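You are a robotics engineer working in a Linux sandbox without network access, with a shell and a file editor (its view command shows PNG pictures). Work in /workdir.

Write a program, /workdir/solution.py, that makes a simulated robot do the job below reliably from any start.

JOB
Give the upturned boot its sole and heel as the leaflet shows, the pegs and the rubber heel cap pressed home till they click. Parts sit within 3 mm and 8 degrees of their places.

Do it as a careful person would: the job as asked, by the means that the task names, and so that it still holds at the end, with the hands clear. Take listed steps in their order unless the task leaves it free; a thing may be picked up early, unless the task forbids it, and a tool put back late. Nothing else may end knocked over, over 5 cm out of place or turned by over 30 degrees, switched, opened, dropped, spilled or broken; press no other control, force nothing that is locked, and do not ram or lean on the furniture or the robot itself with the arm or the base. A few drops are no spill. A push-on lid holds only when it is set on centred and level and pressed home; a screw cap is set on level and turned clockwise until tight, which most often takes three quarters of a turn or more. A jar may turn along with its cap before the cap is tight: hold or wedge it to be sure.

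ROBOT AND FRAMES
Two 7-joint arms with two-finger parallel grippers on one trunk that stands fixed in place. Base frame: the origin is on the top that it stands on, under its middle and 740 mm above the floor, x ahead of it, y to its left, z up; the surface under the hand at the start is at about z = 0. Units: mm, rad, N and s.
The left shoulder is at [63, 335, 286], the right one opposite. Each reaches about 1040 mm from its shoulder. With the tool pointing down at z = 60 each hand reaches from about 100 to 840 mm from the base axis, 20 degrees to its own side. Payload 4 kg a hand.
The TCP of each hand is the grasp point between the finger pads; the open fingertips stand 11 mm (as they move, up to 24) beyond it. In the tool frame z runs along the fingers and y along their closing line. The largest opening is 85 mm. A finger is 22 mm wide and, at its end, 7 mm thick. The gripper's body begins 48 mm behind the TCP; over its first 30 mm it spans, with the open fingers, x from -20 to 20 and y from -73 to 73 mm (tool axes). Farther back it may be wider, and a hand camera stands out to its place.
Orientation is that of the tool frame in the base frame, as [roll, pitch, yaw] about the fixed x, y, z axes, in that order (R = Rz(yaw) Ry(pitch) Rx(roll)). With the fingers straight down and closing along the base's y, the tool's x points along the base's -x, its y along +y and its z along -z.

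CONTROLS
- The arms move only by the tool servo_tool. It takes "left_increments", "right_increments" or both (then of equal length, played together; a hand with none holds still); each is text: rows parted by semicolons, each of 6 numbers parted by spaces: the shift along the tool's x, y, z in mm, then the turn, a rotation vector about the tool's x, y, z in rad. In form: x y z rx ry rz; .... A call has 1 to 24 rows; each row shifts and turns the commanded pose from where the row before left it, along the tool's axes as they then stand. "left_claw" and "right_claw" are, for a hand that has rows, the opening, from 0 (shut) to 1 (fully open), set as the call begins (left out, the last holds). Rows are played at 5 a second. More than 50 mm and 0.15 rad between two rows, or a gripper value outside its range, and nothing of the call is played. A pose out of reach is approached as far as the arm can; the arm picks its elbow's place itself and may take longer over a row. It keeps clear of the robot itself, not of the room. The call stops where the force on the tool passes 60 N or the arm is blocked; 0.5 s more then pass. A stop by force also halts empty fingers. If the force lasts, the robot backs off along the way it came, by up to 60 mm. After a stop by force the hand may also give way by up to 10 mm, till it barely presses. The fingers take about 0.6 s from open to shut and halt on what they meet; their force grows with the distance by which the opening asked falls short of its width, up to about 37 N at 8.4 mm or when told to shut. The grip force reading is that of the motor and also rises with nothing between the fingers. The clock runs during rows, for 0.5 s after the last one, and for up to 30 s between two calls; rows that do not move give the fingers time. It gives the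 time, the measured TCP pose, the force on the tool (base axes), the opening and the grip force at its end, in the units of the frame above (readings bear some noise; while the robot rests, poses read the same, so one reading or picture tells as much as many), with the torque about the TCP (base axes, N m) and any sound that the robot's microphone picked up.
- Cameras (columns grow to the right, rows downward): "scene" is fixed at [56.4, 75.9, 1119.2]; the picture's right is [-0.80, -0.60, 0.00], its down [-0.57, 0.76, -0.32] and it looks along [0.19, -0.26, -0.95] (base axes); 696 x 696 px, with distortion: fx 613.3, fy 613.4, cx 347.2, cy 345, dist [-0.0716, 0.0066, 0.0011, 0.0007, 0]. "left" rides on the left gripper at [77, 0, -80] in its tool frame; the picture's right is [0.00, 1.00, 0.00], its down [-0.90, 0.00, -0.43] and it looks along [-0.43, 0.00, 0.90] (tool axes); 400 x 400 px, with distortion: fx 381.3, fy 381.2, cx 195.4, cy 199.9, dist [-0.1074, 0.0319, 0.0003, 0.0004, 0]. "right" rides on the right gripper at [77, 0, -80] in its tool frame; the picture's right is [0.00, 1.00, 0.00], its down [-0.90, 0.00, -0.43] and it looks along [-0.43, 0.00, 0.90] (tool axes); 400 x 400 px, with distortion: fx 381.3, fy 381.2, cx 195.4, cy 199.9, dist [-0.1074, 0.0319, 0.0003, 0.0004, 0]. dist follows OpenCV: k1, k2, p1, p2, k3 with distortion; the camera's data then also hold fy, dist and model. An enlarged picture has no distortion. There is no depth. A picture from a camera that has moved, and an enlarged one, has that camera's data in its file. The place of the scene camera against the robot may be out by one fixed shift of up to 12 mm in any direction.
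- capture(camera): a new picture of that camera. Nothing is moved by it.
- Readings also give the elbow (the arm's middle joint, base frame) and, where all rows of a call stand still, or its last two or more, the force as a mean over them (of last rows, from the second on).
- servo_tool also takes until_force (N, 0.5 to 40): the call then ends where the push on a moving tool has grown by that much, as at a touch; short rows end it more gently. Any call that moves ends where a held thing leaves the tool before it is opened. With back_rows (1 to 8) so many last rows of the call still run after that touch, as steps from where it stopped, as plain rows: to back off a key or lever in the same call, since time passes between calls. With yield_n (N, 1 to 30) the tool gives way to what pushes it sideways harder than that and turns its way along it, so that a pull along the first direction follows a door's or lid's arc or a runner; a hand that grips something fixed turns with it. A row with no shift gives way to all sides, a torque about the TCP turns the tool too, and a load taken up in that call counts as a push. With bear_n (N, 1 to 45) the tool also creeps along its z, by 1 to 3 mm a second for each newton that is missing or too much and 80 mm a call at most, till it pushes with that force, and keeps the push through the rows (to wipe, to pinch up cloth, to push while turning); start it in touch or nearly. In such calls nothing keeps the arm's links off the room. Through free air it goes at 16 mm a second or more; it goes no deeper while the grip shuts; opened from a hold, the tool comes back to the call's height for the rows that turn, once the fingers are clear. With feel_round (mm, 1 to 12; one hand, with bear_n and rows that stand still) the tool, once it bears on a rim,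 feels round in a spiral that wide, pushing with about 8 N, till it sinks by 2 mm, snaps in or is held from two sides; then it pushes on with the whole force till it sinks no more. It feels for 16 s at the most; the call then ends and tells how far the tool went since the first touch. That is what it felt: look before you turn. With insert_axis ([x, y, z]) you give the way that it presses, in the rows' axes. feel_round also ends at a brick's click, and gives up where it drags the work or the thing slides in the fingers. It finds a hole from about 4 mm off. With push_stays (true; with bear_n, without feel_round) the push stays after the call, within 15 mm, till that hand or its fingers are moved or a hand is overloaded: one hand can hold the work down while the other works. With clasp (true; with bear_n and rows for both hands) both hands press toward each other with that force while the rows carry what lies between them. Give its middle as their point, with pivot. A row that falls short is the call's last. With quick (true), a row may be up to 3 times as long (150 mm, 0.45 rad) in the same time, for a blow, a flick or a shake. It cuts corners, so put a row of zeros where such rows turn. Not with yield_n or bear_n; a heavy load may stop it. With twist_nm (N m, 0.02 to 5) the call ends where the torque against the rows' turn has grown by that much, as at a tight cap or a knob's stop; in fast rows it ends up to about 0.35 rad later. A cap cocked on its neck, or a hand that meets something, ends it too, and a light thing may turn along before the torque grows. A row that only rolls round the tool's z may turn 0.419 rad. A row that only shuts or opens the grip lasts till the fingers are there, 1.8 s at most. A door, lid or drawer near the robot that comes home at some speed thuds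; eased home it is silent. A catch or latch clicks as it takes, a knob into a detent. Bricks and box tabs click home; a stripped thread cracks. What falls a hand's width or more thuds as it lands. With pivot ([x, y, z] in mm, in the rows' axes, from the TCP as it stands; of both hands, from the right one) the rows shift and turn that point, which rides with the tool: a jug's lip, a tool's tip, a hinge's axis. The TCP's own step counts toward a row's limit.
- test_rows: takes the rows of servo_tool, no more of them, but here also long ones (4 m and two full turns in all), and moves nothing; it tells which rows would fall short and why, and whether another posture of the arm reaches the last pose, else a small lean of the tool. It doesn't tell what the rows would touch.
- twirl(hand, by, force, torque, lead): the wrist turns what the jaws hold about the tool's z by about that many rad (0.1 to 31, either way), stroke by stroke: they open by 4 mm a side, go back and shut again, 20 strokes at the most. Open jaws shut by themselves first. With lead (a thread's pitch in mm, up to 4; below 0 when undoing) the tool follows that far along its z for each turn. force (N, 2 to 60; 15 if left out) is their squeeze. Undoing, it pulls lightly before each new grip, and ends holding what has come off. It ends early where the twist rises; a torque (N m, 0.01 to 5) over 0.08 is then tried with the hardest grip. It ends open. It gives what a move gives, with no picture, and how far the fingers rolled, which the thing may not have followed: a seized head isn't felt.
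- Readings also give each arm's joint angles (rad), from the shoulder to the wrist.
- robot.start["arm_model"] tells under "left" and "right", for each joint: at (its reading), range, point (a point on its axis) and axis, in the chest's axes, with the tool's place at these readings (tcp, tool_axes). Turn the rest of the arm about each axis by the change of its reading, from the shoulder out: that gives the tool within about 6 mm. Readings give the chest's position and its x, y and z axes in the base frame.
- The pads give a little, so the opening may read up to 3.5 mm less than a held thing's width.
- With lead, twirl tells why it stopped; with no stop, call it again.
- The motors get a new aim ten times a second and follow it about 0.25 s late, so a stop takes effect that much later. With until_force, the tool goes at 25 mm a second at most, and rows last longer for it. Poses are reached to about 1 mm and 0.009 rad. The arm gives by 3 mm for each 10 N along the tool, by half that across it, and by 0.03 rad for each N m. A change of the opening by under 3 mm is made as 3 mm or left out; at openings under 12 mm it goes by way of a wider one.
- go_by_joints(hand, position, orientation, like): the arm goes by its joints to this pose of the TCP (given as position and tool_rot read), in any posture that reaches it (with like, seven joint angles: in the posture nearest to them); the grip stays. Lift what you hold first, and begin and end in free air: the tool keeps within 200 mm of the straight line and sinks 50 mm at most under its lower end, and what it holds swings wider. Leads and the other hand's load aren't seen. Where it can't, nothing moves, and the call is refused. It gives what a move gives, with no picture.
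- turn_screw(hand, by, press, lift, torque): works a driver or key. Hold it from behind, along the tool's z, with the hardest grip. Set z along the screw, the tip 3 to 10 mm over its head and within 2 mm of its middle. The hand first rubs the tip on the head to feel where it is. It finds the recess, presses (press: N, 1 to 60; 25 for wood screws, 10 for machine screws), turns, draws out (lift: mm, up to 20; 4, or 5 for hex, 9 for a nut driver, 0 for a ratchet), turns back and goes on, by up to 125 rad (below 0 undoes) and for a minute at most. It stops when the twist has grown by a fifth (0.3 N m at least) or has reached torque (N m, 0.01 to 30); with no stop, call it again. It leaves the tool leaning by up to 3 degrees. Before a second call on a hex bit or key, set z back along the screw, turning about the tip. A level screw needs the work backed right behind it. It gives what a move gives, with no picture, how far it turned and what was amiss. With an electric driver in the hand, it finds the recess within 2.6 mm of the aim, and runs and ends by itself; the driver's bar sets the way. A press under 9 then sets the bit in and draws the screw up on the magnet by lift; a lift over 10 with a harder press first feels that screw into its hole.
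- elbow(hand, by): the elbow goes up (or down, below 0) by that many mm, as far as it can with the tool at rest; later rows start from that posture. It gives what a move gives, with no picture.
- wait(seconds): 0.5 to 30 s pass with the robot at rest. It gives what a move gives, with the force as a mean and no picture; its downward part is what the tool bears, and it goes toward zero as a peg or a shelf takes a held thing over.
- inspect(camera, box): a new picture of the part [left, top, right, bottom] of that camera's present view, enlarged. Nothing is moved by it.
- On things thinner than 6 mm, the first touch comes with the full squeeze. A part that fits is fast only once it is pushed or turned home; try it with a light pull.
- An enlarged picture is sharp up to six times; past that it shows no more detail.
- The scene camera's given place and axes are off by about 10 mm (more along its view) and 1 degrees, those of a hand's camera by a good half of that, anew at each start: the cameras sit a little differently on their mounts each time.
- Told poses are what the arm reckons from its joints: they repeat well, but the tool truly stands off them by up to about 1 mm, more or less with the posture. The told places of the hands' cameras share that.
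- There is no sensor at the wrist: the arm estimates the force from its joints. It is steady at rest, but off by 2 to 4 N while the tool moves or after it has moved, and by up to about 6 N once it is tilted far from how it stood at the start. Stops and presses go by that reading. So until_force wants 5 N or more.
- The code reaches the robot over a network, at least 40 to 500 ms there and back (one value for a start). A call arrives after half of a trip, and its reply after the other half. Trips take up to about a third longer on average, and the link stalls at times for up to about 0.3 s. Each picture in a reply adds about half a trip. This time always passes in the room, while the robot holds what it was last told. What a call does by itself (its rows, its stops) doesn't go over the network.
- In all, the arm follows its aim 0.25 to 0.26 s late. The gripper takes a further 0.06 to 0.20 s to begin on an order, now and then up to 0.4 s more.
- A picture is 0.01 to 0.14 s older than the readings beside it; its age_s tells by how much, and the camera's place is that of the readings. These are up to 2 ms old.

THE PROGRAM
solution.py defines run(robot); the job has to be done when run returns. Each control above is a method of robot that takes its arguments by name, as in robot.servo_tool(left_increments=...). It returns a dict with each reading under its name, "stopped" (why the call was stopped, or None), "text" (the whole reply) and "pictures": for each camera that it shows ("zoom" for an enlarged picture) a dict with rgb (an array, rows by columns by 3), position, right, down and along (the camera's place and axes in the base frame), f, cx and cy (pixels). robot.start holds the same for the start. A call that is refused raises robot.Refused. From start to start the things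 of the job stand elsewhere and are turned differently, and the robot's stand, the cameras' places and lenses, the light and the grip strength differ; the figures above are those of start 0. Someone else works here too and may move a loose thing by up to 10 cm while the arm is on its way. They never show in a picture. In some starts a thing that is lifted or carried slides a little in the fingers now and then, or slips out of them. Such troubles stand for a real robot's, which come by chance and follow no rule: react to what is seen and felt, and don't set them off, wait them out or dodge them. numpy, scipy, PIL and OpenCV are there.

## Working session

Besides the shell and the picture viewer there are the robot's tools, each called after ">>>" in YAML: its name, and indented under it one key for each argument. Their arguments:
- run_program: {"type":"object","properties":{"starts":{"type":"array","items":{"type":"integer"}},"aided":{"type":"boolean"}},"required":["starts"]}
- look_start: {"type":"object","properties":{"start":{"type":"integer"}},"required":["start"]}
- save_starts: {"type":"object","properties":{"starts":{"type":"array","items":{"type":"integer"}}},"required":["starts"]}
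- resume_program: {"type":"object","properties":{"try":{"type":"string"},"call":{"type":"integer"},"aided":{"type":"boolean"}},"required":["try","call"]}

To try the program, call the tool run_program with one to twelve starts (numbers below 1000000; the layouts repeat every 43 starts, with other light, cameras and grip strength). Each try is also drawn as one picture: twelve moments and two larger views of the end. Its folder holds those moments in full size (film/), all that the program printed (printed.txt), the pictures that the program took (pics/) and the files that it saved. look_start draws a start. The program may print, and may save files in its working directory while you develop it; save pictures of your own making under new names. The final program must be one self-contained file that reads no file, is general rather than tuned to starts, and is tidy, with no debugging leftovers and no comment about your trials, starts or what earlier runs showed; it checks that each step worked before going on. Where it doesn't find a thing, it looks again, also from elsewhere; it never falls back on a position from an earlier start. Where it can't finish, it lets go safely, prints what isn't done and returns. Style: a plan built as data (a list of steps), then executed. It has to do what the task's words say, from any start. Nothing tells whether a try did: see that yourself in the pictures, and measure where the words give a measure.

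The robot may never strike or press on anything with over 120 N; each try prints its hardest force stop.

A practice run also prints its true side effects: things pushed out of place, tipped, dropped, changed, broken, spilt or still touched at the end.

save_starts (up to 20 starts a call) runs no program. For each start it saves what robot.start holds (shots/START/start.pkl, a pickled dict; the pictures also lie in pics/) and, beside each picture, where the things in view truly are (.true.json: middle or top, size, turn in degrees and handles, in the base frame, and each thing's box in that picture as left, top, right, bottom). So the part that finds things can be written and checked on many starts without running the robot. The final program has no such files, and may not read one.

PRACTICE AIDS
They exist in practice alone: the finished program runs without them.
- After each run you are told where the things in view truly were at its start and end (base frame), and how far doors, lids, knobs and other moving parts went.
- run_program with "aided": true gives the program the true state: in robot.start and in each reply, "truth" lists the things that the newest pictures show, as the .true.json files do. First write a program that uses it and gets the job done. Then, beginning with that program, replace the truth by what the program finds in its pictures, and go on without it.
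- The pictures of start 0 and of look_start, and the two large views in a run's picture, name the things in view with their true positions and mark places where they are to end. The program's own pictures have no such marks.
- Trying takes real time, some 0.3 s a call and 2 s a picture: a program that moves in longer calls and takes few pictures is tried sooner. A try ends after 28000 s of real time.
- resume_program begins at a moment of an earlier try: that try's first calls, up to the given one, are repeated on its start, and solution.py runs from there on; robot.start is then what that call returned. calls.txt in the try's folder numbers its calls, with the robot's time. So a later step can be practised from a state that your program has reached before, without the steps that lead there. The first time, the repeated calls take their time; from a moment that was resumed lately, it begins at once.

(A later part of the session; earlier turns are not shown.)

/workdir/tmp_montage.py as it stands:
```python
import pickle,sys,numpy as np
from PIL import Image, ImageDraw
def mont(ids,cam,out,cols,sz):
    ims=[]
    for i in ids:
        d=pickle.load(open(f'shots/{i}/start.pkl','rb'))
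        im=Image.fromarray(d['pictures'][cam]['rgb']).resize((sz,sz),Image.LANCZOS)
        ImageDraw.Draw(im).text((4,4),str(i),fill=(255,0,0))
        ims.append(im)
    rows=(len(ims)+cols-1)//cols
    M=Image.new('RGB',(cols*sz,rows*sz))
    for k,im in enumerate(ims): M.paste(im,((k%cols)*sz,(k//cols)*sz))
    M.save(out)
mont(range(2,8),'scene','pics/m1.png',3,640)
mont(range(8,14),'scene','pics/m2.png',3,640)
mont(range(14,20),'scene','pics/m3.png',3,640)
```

View /workdir/pics/m1.png

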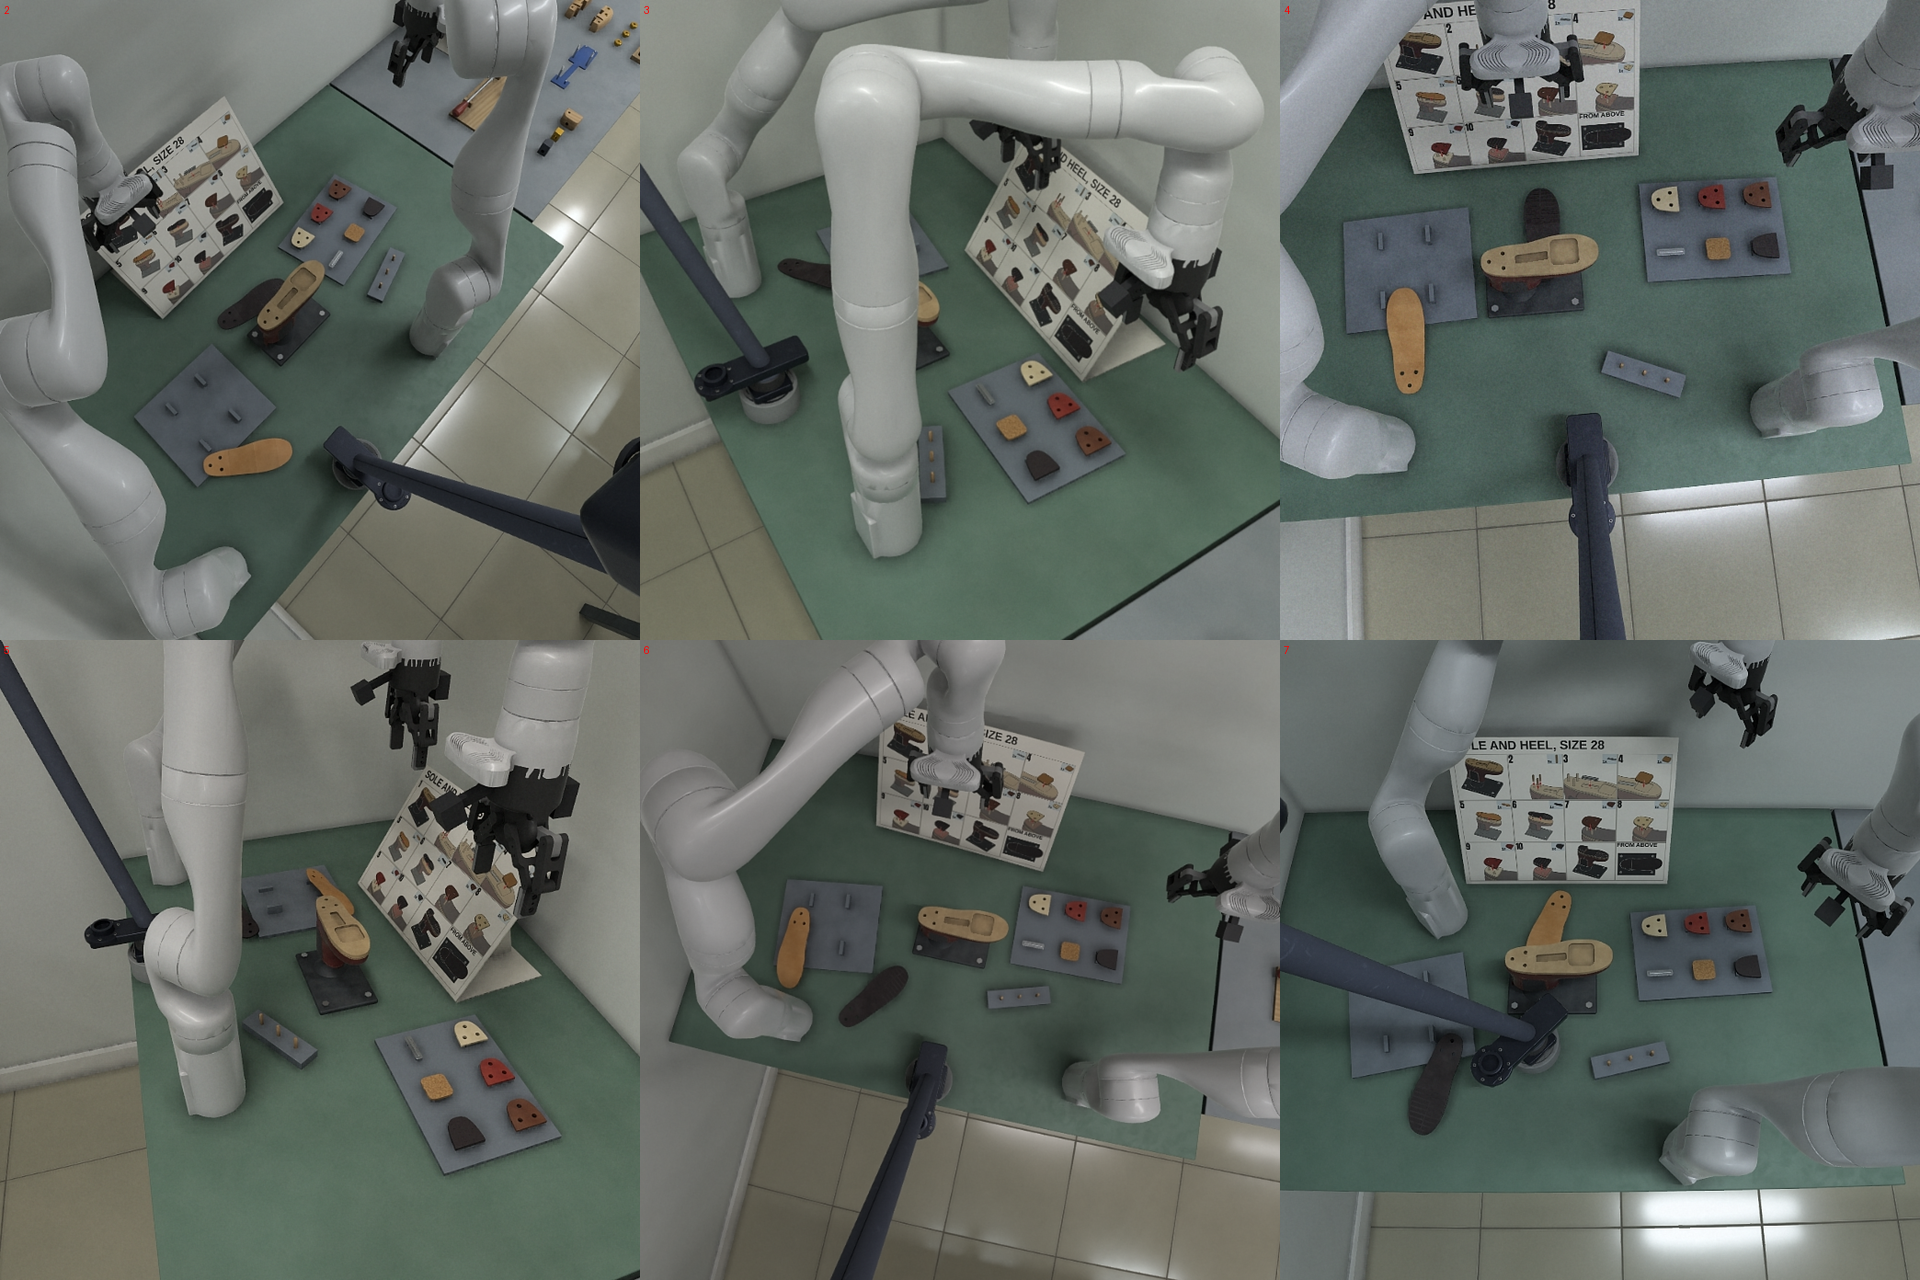

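View /workdir/pics/m2.png

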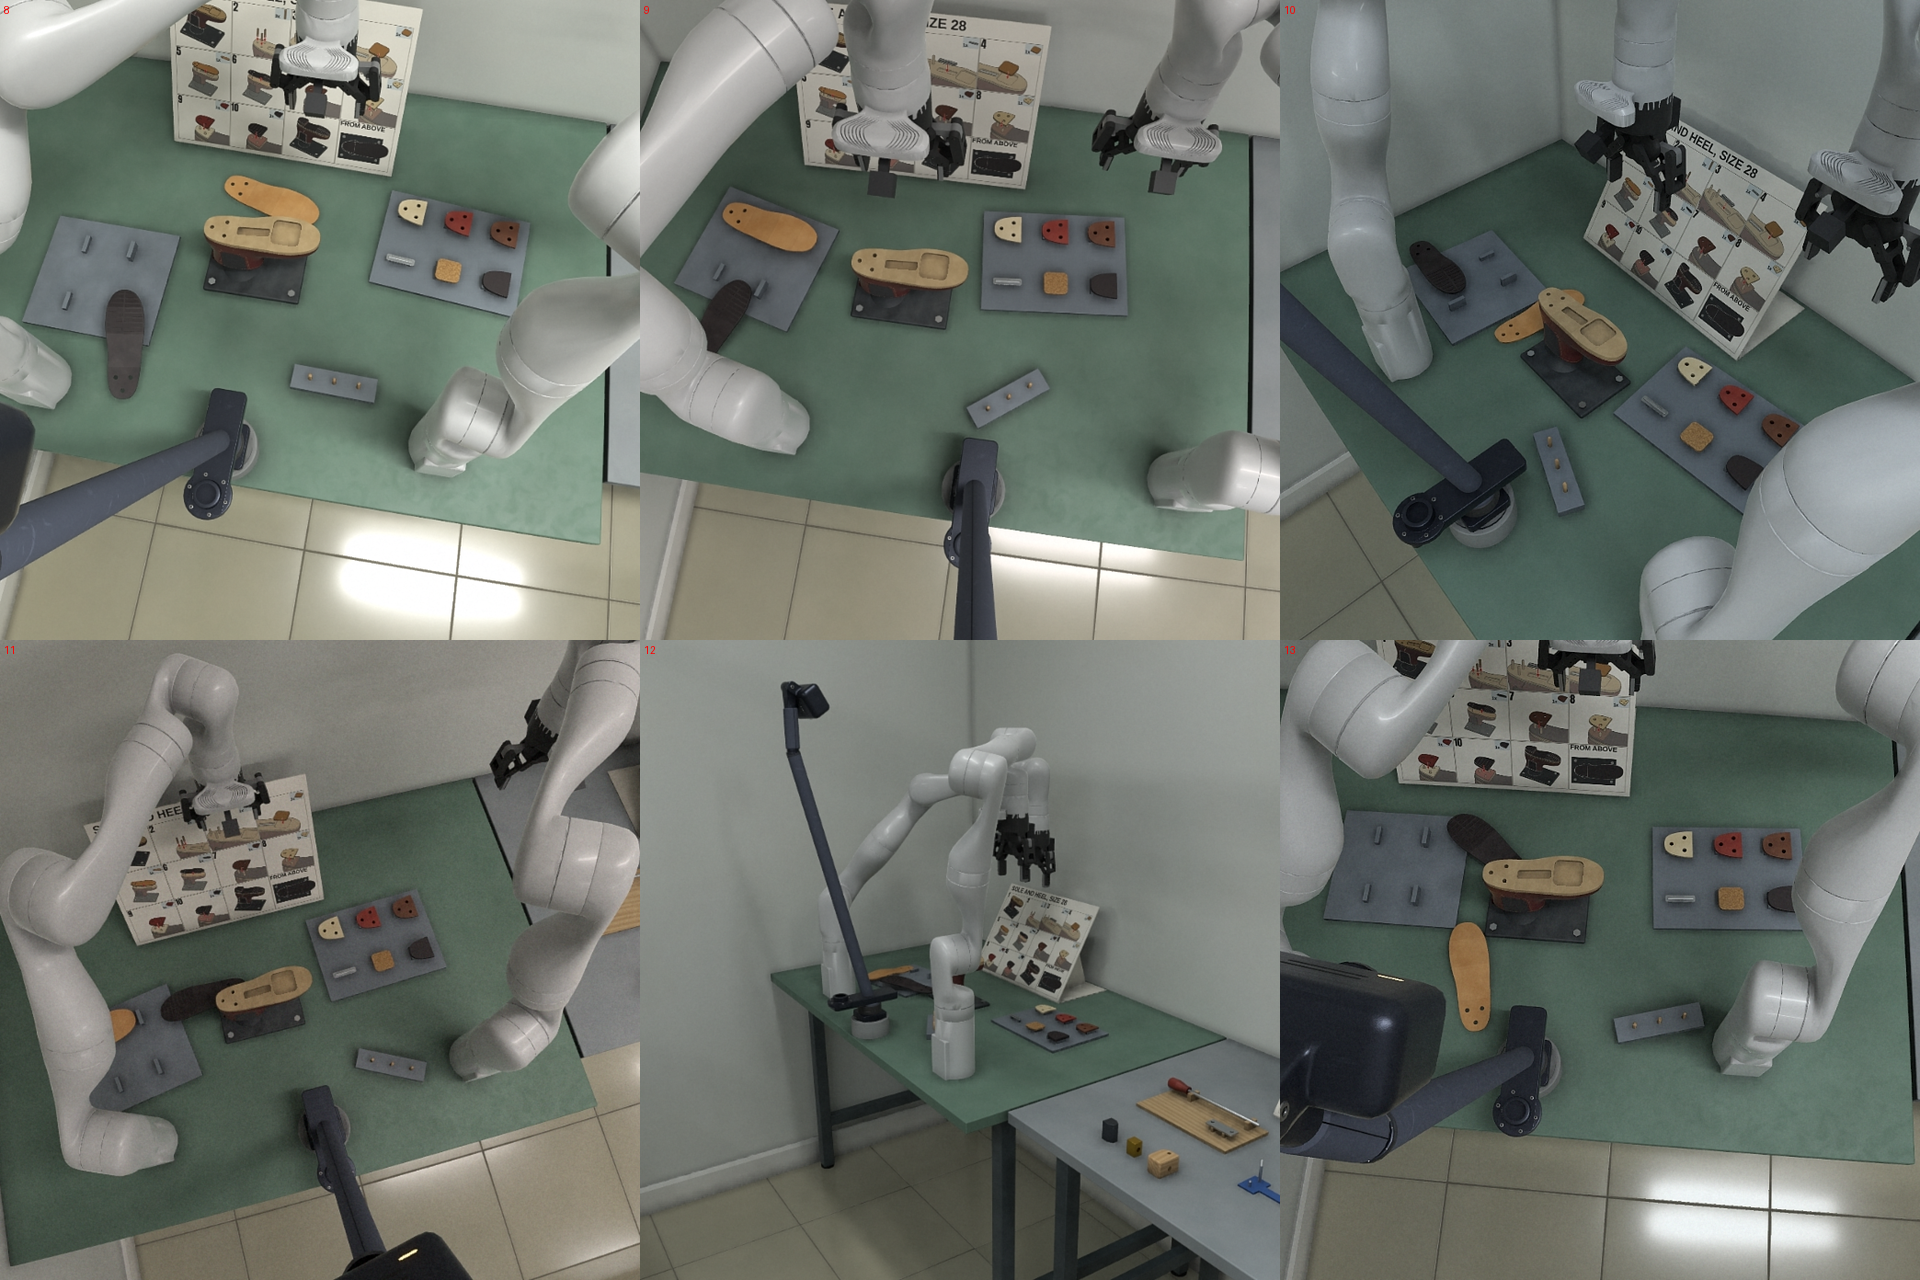

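View /workdir/pics/m3.png

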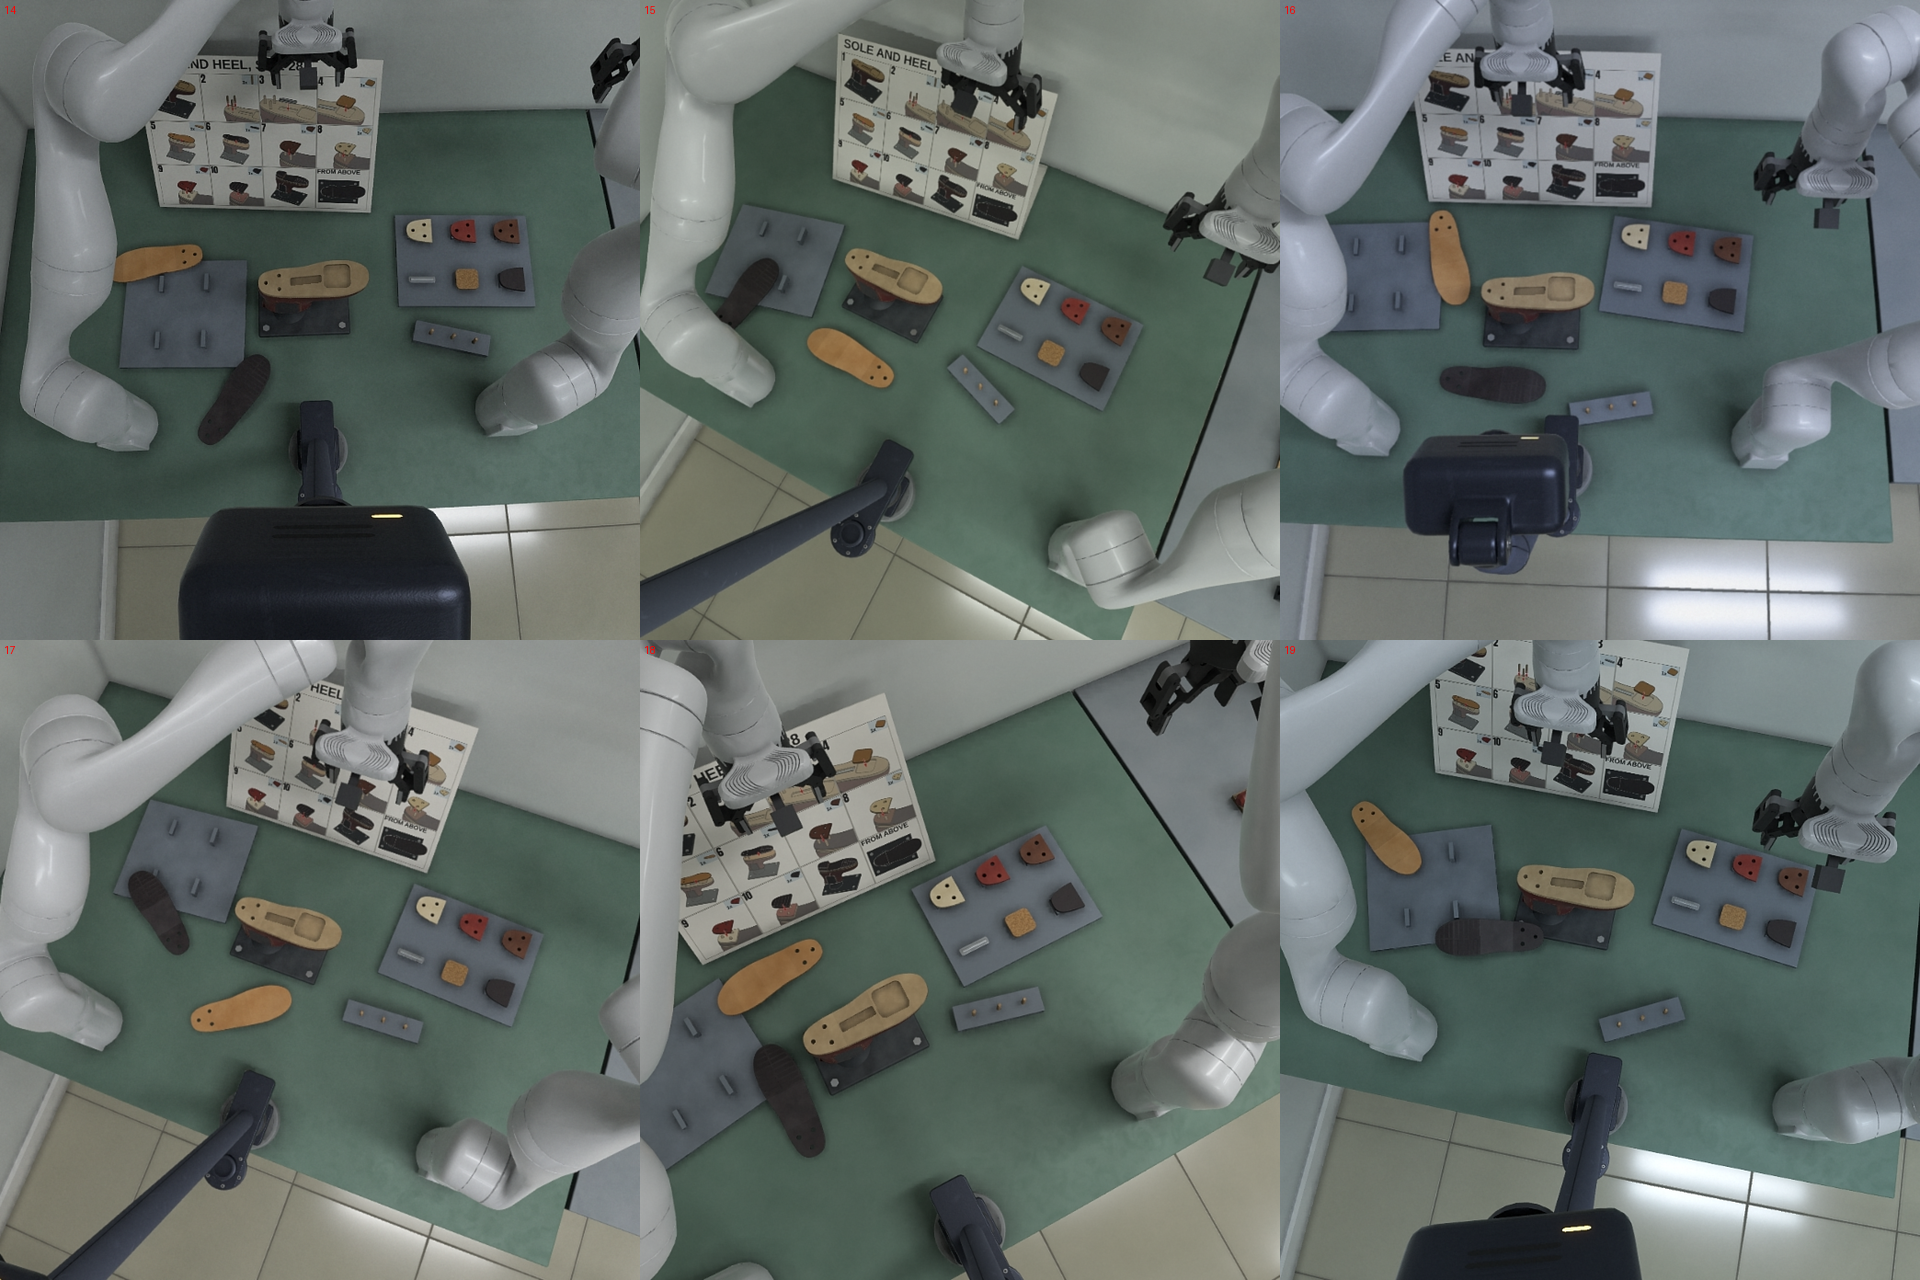

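>>> save_starts:
  starts: [20,21,22,23,24,25,26,27,28,29,30,31,32,33,34,35,36,37,38,39]

```text
shots/20: start.pkl, pics/000_scene.true.json, pics/000_right.true.json, pics/000_left.true.json
shots/21: start.pkl, pics/000_scene.true.json, pics/000_right.true.json, pics/000_left.true.json
shots/22: start.pkl, pics/000_scene.true.json, pics/000_right.true.json, pics/000_left.true.json
shots/23: start.pkl, pics/000_scene.true.json, pics/000_right.true.json, pics/000_left.true.json
shots/24: start.pkl, pics/000_scene.true.json, pics/000_right.true.json, pics/000_left.true.json
shots/25: start.pkl, pics/000_scene.true.json, pics/000_right.true.json, pics/000_left.true.json
shots/26: start.pkl, pics/000_scene.true.json, pics/000_right.true.json, pics/000_left.true.json
shots/27: start.pkl, pics/000_scene.true.json, pics/000_right.true.json, pics/000_left.true.json
shots/28: start.pkl, pics/000_scene.true.json, pics/000_right.true.json, pics/000_left.true.json
shots/29: start.pkl, pics/000_scene.true.json, pics/000_right.true.json, pics/000_left.true.json
shots/30: start.pkl, pics/000_scene.true.json, pics/000_right.true.json, pics/000_left.true.json
shots/31: start.pkl, pics/000_scene.true.json, pics/000_right.true.json, pics/000_left.true.json
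shots/32: start.pkl, pics/000_scene.true.json, pics/000_right.true.json, pics/000_left.true.json
shots/33: start.pkl, pics/000_scene.true.json, pics/000_right.true.json, pics/000_left.true.json
shots/34: start.pkl, pics/000_scene.true.json, pics/000_right.true.json, pics/000_left.true.json
shots/35: start.pkl, pics/000_scene.true.json, pics/000_right.true.json, pics/000_left.true.json
shots/36: start.pkl, pics/000_scene.true.json, pics/000_right.true.json, pics/000_left.true.json
shots/37: start.pkl, pics/000_scene.true.json, pics/000_right.true.json, pics/000_left.true.json
shots/38: start.pkl, pics/000_scene.true.json, pics/000_right.true.json, pics/000_left.true.json
shots/39: start.pkl, pics/000_scene.true.json, pics/000_right.true.json, pics/000_left.true.json
```

>>> save_starts:
  starts: [40,41,42,43,44,45,46,50,55]

```text
shots/40: start.pkl, pics/000_scene.true.json, pics/000_right.true.json, pics/000_left.true.json
shots/41: start.pkl, pics/000_scene.true.json, pics/000_right.true.json, pics/000_left.true.json
shots/42: start.pkl, pics/000_scene.true.json, pics/000_right.true.json, pics/000_left.true.json
shots/43: start.pkl, pics/000_scene.true.json, pics/000_right.true.json, pics/000_left.true.json
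shots/44: start.pkl, pics/000_scene.true.json, pics/000_right.true.json, pics/000_left.true.json
shots/45: start.pkl, pics/000_scene.true.json, pics/000_right.true.json, pics/000_left.true.json
shots/46: start.pkl, pics/000_scene.true.json, pics/000_right.true.json, pics/000_left.true.json
shots/50: start.pkl, pics/000_scene.true.json, pics/000_right.true.json, pics/000_left.true.json
shots/55: start.pkl, pics/000_scene.true.json, pics/000_right.true.json, pics/000_left.true.json
```

```bash
cd /workdir; cat >> tmp_montage.py <<'E'
mont(range(20,32),'scene','pics/m4.png',4,490)
mont(list(range(32,44)),'scene','pics/m5.png',4,490)
E
python3 tmp_montage.py
python3 - <<'E'
import json,pickle
for i in list(range(47))+[50,55]:
    t=json.load(open(f'shots/{i}/pics/000_scene.true.json'))['things']
    d=pickle.load(open(f'shots/{i}/start.pkl','rb'))
    g={x['name']:x for x in t}
    def s(n):
        x=g.get(n)
        return '--' if not x else '%d,%d,%d y%d t%d'%(*x['centre'],x['yaw'],x['tilt'])
    print(i,'|mid',s('leather midsole'),'|out',s('rubber outsole'),'|red',s('red heel lift'),'|peg',s('beech peg'),'|leaf',s('leaflet'),'|L',[round(v) for v in d['left_position']],'R',[round(v) for v in d['right_position']])
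E
```

```text
0 |mid 363,218,14 y-173 t2 |out 132,94,9 y-108 t11 |red 473,-447,19 y-86 t0 |peg 224,-433,21 y-78 t0 |leaf 630,-61,133 y-85 t0 |L [543, -10, 346] R [362, -512, 368]
1 |mid 169,267,5 y91 t2 |out 159,77,12 y-169 t6 |red 437,-213,19 y-91 t0 |peg 221,-113,21 y-76 t0 |leaf 559,231,133 y-88 t0 |L [544, -4, 346] R [369, -275, 340]
2 |mid 176,141,10 y-127 t8 |out 415,-115,6 y-104 t2 |red 456,-396,19 y-81 t0 |peg -- |leaf 647,-154,133 y-89 t0 |L [544, -6, 335] R [403, -610, 356]
3 |mid -- |out 205,264,9 y-58 t1 |red 415,-277,19 y-92 t0 |peg 152,-296,21 y-118 t0 |leaf 591,-38,133 y-92 t0 |L [454, -76, 365] R [350, -492, 401]
4 |mid 236,293,8 y1 t1 |out 409,46,13 y-3 t7 |red 451,-266,19 y-91 t0 |peg 124,-145,21 y-113 t0 |leaf 648,66,133 y-90 t0 |L [458, 39, 370] R [331, -320, 399]
5 |mid 386,126,23 y-84 t26 |out 165,120,9 y109 t9 |red 483,-428,19 y-89 t0 |peg 200,-288,21 y-59 t0 |leaf 582,-39,133 y-85 t0 |L [456, -62, 396] R [403, -450, 393]
6 |mid 217,366,16 y-177 t11 |out 148,162,6 y-38 t2 |red 441,-246,19 y-88 t0 |peg -- |leaf 636,45,133 y-94 t0 |L [458, 44, 378] R [383, -386, 342]
7 |mid 187,153,9 y-152 t1 |out -169,74,11 y-152 t6 |red 397,-52,19 y-42 t0 |peg 139,-167,21 y-33 t0 |leaf 354,272,133 y-45 t0 |L [538, 77, 355] R [389, -247, 350]
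8 |mid 457,17,5 y-106 t2 |out 141,207,18 y11 t11 |red 461,-324,19 y-95 t0 |peg 132,-190,21 y-91 t0 |leaf 645,13,133 y-92 t0 |L [453, -80, 304] R [360, -538, 357]
9 |mid 403,426,25 y-105 t0 |out 210,483,9 y-23 t1 |red 469,-87,19 y-84 t0 |peg 181,-71,21 y-53 t0 |leaf 646,187,133 y-89 t0 |L [348, 143, 405] R [432, -156, 336]
10 |mid 298,253,5 y-6 t2 |out 216,486,15 y-94 t1 |red 420,-106,19 y-84 t0 |peg 111,-54,21 y-112 t0 |leaf 589,158,133 y-90 t0 |L [366, 87, 353] R [411, -207, 387]
11 |mid 295,413,15 y-80 t1 |out 315,176,18 y94 t9 |red 399,-203,19 y-88 t0 |peg -- |leaf 567,85,133 y-90 t0 |L [542, 33, 305] R [437, -449, 407]
12 |mid 259,388,15 y-167 t0 |out 236,231,24 y121 t4 |red 457,-245,19 y-88 t0 |peg -- |leaf 633,100,133 y-89 t0 |L [543, -1, 342] R [288, -242, 431]
13 |mid 143,114,7 y12 t1 |out 370,113,14 y51 t4 |red 405,-298,19 y-86 t0 |peg 97,-235,21 y-74 t0 |leaf 591,88,133 y-90 t0 |L [454, -73, 357] R [447, -563, 343]
14 |mid 369,301,11 y97 t6 |out 99,146,7 y-38 t1 |red 406,-296,19 y-92 t0 |peg 184,-291,21 y-105 t0 |leaf 571,81,133 y-94 t0 |L [543, -6, 304] R [433, -453, 398]
15 |mid 181,183,5 y86 t2 |out 192,433,12 y-9 t9 |red 453,-154,19 y-92 t0 |peg 223,-101,21 y-111 t0 |leaf 624,224,133 y-84 t0 |L [539, 74, 361] R [459, -292, 354]
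16 |mid 380,228,11 y-166 t7 |out 147,129,6 y-95 t2 |red 417,-198,19 y-97 t0 |peg 114,-117,21 y-79 t0 |leaf 591,67,133 y-90 t0 |L [458, 44, 410] R [322, -327, 395]
17 |mid 174,90,5 y-56 t2 |out 292,308,12 y52 t4 |red 469,-254,19 y-93 t0 |peg 244,-197,21 y-87 t0 |leaf 641,67,133 y-90 t0 |L [458, -30, 398] R [408, -568, 377]
18 |mid 481,111,8 y97 t1 |out 286,159,9 y1 t1 |red 473,-286,19 y-90 t0 |peg 256,-228,21 y-103 t0 |leaf 641,-8,133 y-91 t0 |L [544, -22, 333] R [402, -481, 413]
19 |mid 390,465,13 y-128 t4 |out 243,236,15 y101 t18 |red 459,-180,19 y-96 t0 |peg 173,-83,21 y-63 t0 |leaf 633,202,133 y-90 t0 |L [442, 125, 342] R [326, -188, 401]
20 |mid 368,288,23 y-86 t24 |out 204,40,10 y18 t1 |red 462,-272,19 y-102 t0 |peg 232,-166,21 y-96 t0 |leaf 646,70,133 y-89 t0 |L [542, -30, 338] R [382, -448, 365]
21 |mid 301,523,18 y101 t10 |out 230,310,6 y169 t2 |red 465,-89,19 y-94 t0 |peg -- |leaf 632,176,133 y-91 t0 |L [414, 199, 383] R [341, -159, 409]
22 |mid 439,434,17 y63 t15 |out 257,321,16 y-126 t9 |red 410,-174,19 y-93 t0 |peg -- |leaf 594,26,133 y-89 t0 |L [452, 83, 328] R [359, -288, 400]
23 |mid 224,345,9 y77 t10 |out 207,32,10 y18 t1 |red 475,-194,19 y-88 t0 |peg 235,-230,21 y-68 t0 |leaf 648,111,133 y-91 t0 |L [460, 13, 366] R [327, -323, 413]
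24 |mid 311,127,7 y120 t1 |out 100,106,12 y-174 t7 |red 359,-157,19 y-79 t0 |peg 125,-201,21 y-96 t0 |leaf 548,19,133 y-89 t0 |L [541, -51, 335] R [407, -477, 402]
25 |mid 492,392,12 y146 t5 |out 226,302,6 y-94 t2 |red 481,-212,19 y-93 t0 |peg -- |leaf 641,67,133 y-90 t0 |L [458, 44, 377] R [455, -297, 337]
26 |mid 270,380,18 y-140 t10 |out 128,27,6 y72 t2 |red 434,-261,19 y-91 t0 |peg 204,-232,21 y-87 t0 |leaf 593,53,133 y-91 t0 |L [540, -58, 338] R [402, -431, 342]
27 |mid 339,218,21 y82 t27 |out 160,10,10 y-61 t1 |red 392,-268,19 y-92 t0 |peg 104,-232,21 y-87 t0 |leaf 587,71,133 y-89 t0 |L [456, -61, 367] R [317, -441, 409]
28 |mid 462,302,14 y-116 t11 |out 282,387,15 y-132 t14 |red 453,-268,19 y-86 t0 |peg 189,-186,21 y-127 t0 |leaf 642,120,133 y-91 t0 |L [544, 13, 351] R [432, -454, 390]
29 |mid 431,35,11 y-136 t5 |out 225,233,11 y135 t6 |red 457,-247,19 y-91 t0 |peg 100,-171,21 y-124 t0 |leaf 641,78,133 y-88 t0 |L [543, 16, 346] R [407, -487, 417]
30 |mid 226,191,5 y93 t2 |out 423,249,11 y-173 t2 |red 455,-134,19 y-96 t0 |peg 238,-159,21 y-76 t0 |leaf 641,265,133 y-92 t0 |L [452, 82, 375] R [312, -210, 419]
31 |mid 357,354,22 y-83 t15 |out 194,203,9 y-9 t1 |red 459,-250,19 y-97 t0 |peg -- |leaf 633,58,133 y-90 t0 |L [459, 31, 429] R [442, -454, 404]
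32 |mid 326,346,15 y26 t0 |out 138,64,6 y-112 t2 |red 394,-282,19 y-87 t0 |peg -- |leaf 573,-38,133 y-90 t0 |L [454, -80, 304] R [356, -469, 434]
33 |mid 195,142,9 y-131 t1 |out -137,183,18 y46 t13 |red 441,-53,19 y-51 t0 |peg -- |leaf 263,358,133 y-44 t0 |L [454, 75, 352] R [360, -286, 383]
34 |mid 416,461,13 y104 t13 |out 203,446,14 y-157 t10 |red 483,-163,19 y-93 t0 |peg 187,-82,21 y-71 t0 |leaf 595,206,133 y-89 t0 |L [353, 128, 430] R [404, -219, 375]
35 |mid 425,125,9 y-143 t1 |out 253,222,9 y76 t4 |red 466,-243,19 y-85 t0 |peg 103,-125,21 y-113 t0 |leaf 639,72,133 y-91 t0 |L [458, -44, 367] R [434, -452, 404]
36 |mid 491,371,14 y98 t16 |out 258,256,10 y120 t8 |red 463,-264,19 y-97 t0 |peg 209,-244,21 y-89 t0 |leaf 643,58,133 y-92 t0 |L [456, 58, 431] R [416, -469, 384]
37 |mid 487,73,5 y93 t2 |out 123,156,9 y-132 t5 |red 451,-233,19 y-89 t0 |peg 199,-149,21 y-103 t0 |leaf 641,67,133 y-90 t0 |L [543, 36, 325] R [404, -480, 365]
38 |mid 384,384,17 y29 t10 |out 168,82,6 y154 t2 |red 478,-195,19 y-86 t0 |peg 203,-182,21 y-69 t0 |leaf 647,69,133 y-89 t0 |L [459, 26, 409] R [294, -234, 430]
39 |mid 429,346,12 y7 t3 |out 293,496,17 y96 t16 |red 450,-127,19 y-88 t0 |peg 254,-94,21 y-83 t0 |leaf 646,160,133 y-90 t0 |L [359, 114, 431] R [451, -304, 329]
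40 |mid 363,403,25 y-85 t0 |out 196,436,13 y12 t4 |red 483,-87,19 y-89 t0 |peg 203,-66,21 y-101 t0 |leaf 591,287,133 y-78 t0 |L [347, 145, 430] R [352, -132, 381]
41 |mid 384,190,15 y-115 t1 |out 149,142,10 y133 t7 |red 463,-370,19 y-80 t0 |peg 151,-402,21 y-112 t0 |leaf 646,-135,133 y-89 t0 |L [460, -3, 422] R [458, -478, 346]
42 |mid 327,120,12 y5 t17 |out 228,279,12 y-6 t10 |red 481,-239,19 y-92 t0 |peg 185,-236,21 y-79 t0 |leaf 646,6,133 y-88 t0 |L [542, -34, 336] R [356, -409, 424]
43 |mid 363,218,14 y-173 t2 |out 132,94,9 y-108 t11 |red 473,-447,19 y-86 t0 |peg 224,-433,21 y-78 t0 |leaf 630,-61,133 y-85 t0 |L [370, -69, 399] R [404, -523, 360]
44 |mid 169,267,5 y91 t2 |out 159,77,12 y-169 t6 |red 437,-213,19 y-91 t0 |peg 221,-113,21 y-76 t0 |leaf 559,231,133 y-88 t0 |L [543, 11, 345] R [288, -242, 427]
45 |mid 176,141,10 y-127 t8 |out 415,-115,6 y-104 t2 |red 456,-396,19 y-81 t0 |peg 241,-419,21 y-74 t0 |leaf 647,-154,133 y-89 t0 |L [454, -77, 346] R [319, -332, 389]
46 |mid 426,357,13 y-117 t6 |out 205,264,9 y-58 t1 |red 415,-277,19 y-92 t0 |peg 152,-296,21 y-118 t0 |leaf 591,-38,133 y-92 t0 |L [453, -77, 325] R [429, -458, 409]
50 |mid 187,153,9 y-152 t1 |out -169,74,11 y-152 t6 |red 397,-52,19 y-42 t0 |peg -- |leaf 354,272,133 y-45 t0 |L [454, 73, 376] R [392, -241, 360]
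55 |mid 259,388,15 y-167 t0 |out 236,231,24 y121 t4 |red 457,-245,19 y-88 t0 |peg -- |leaf 633,100,133 y-89 t0 |L [459, 31, 410] R [297, -230, 424]
```

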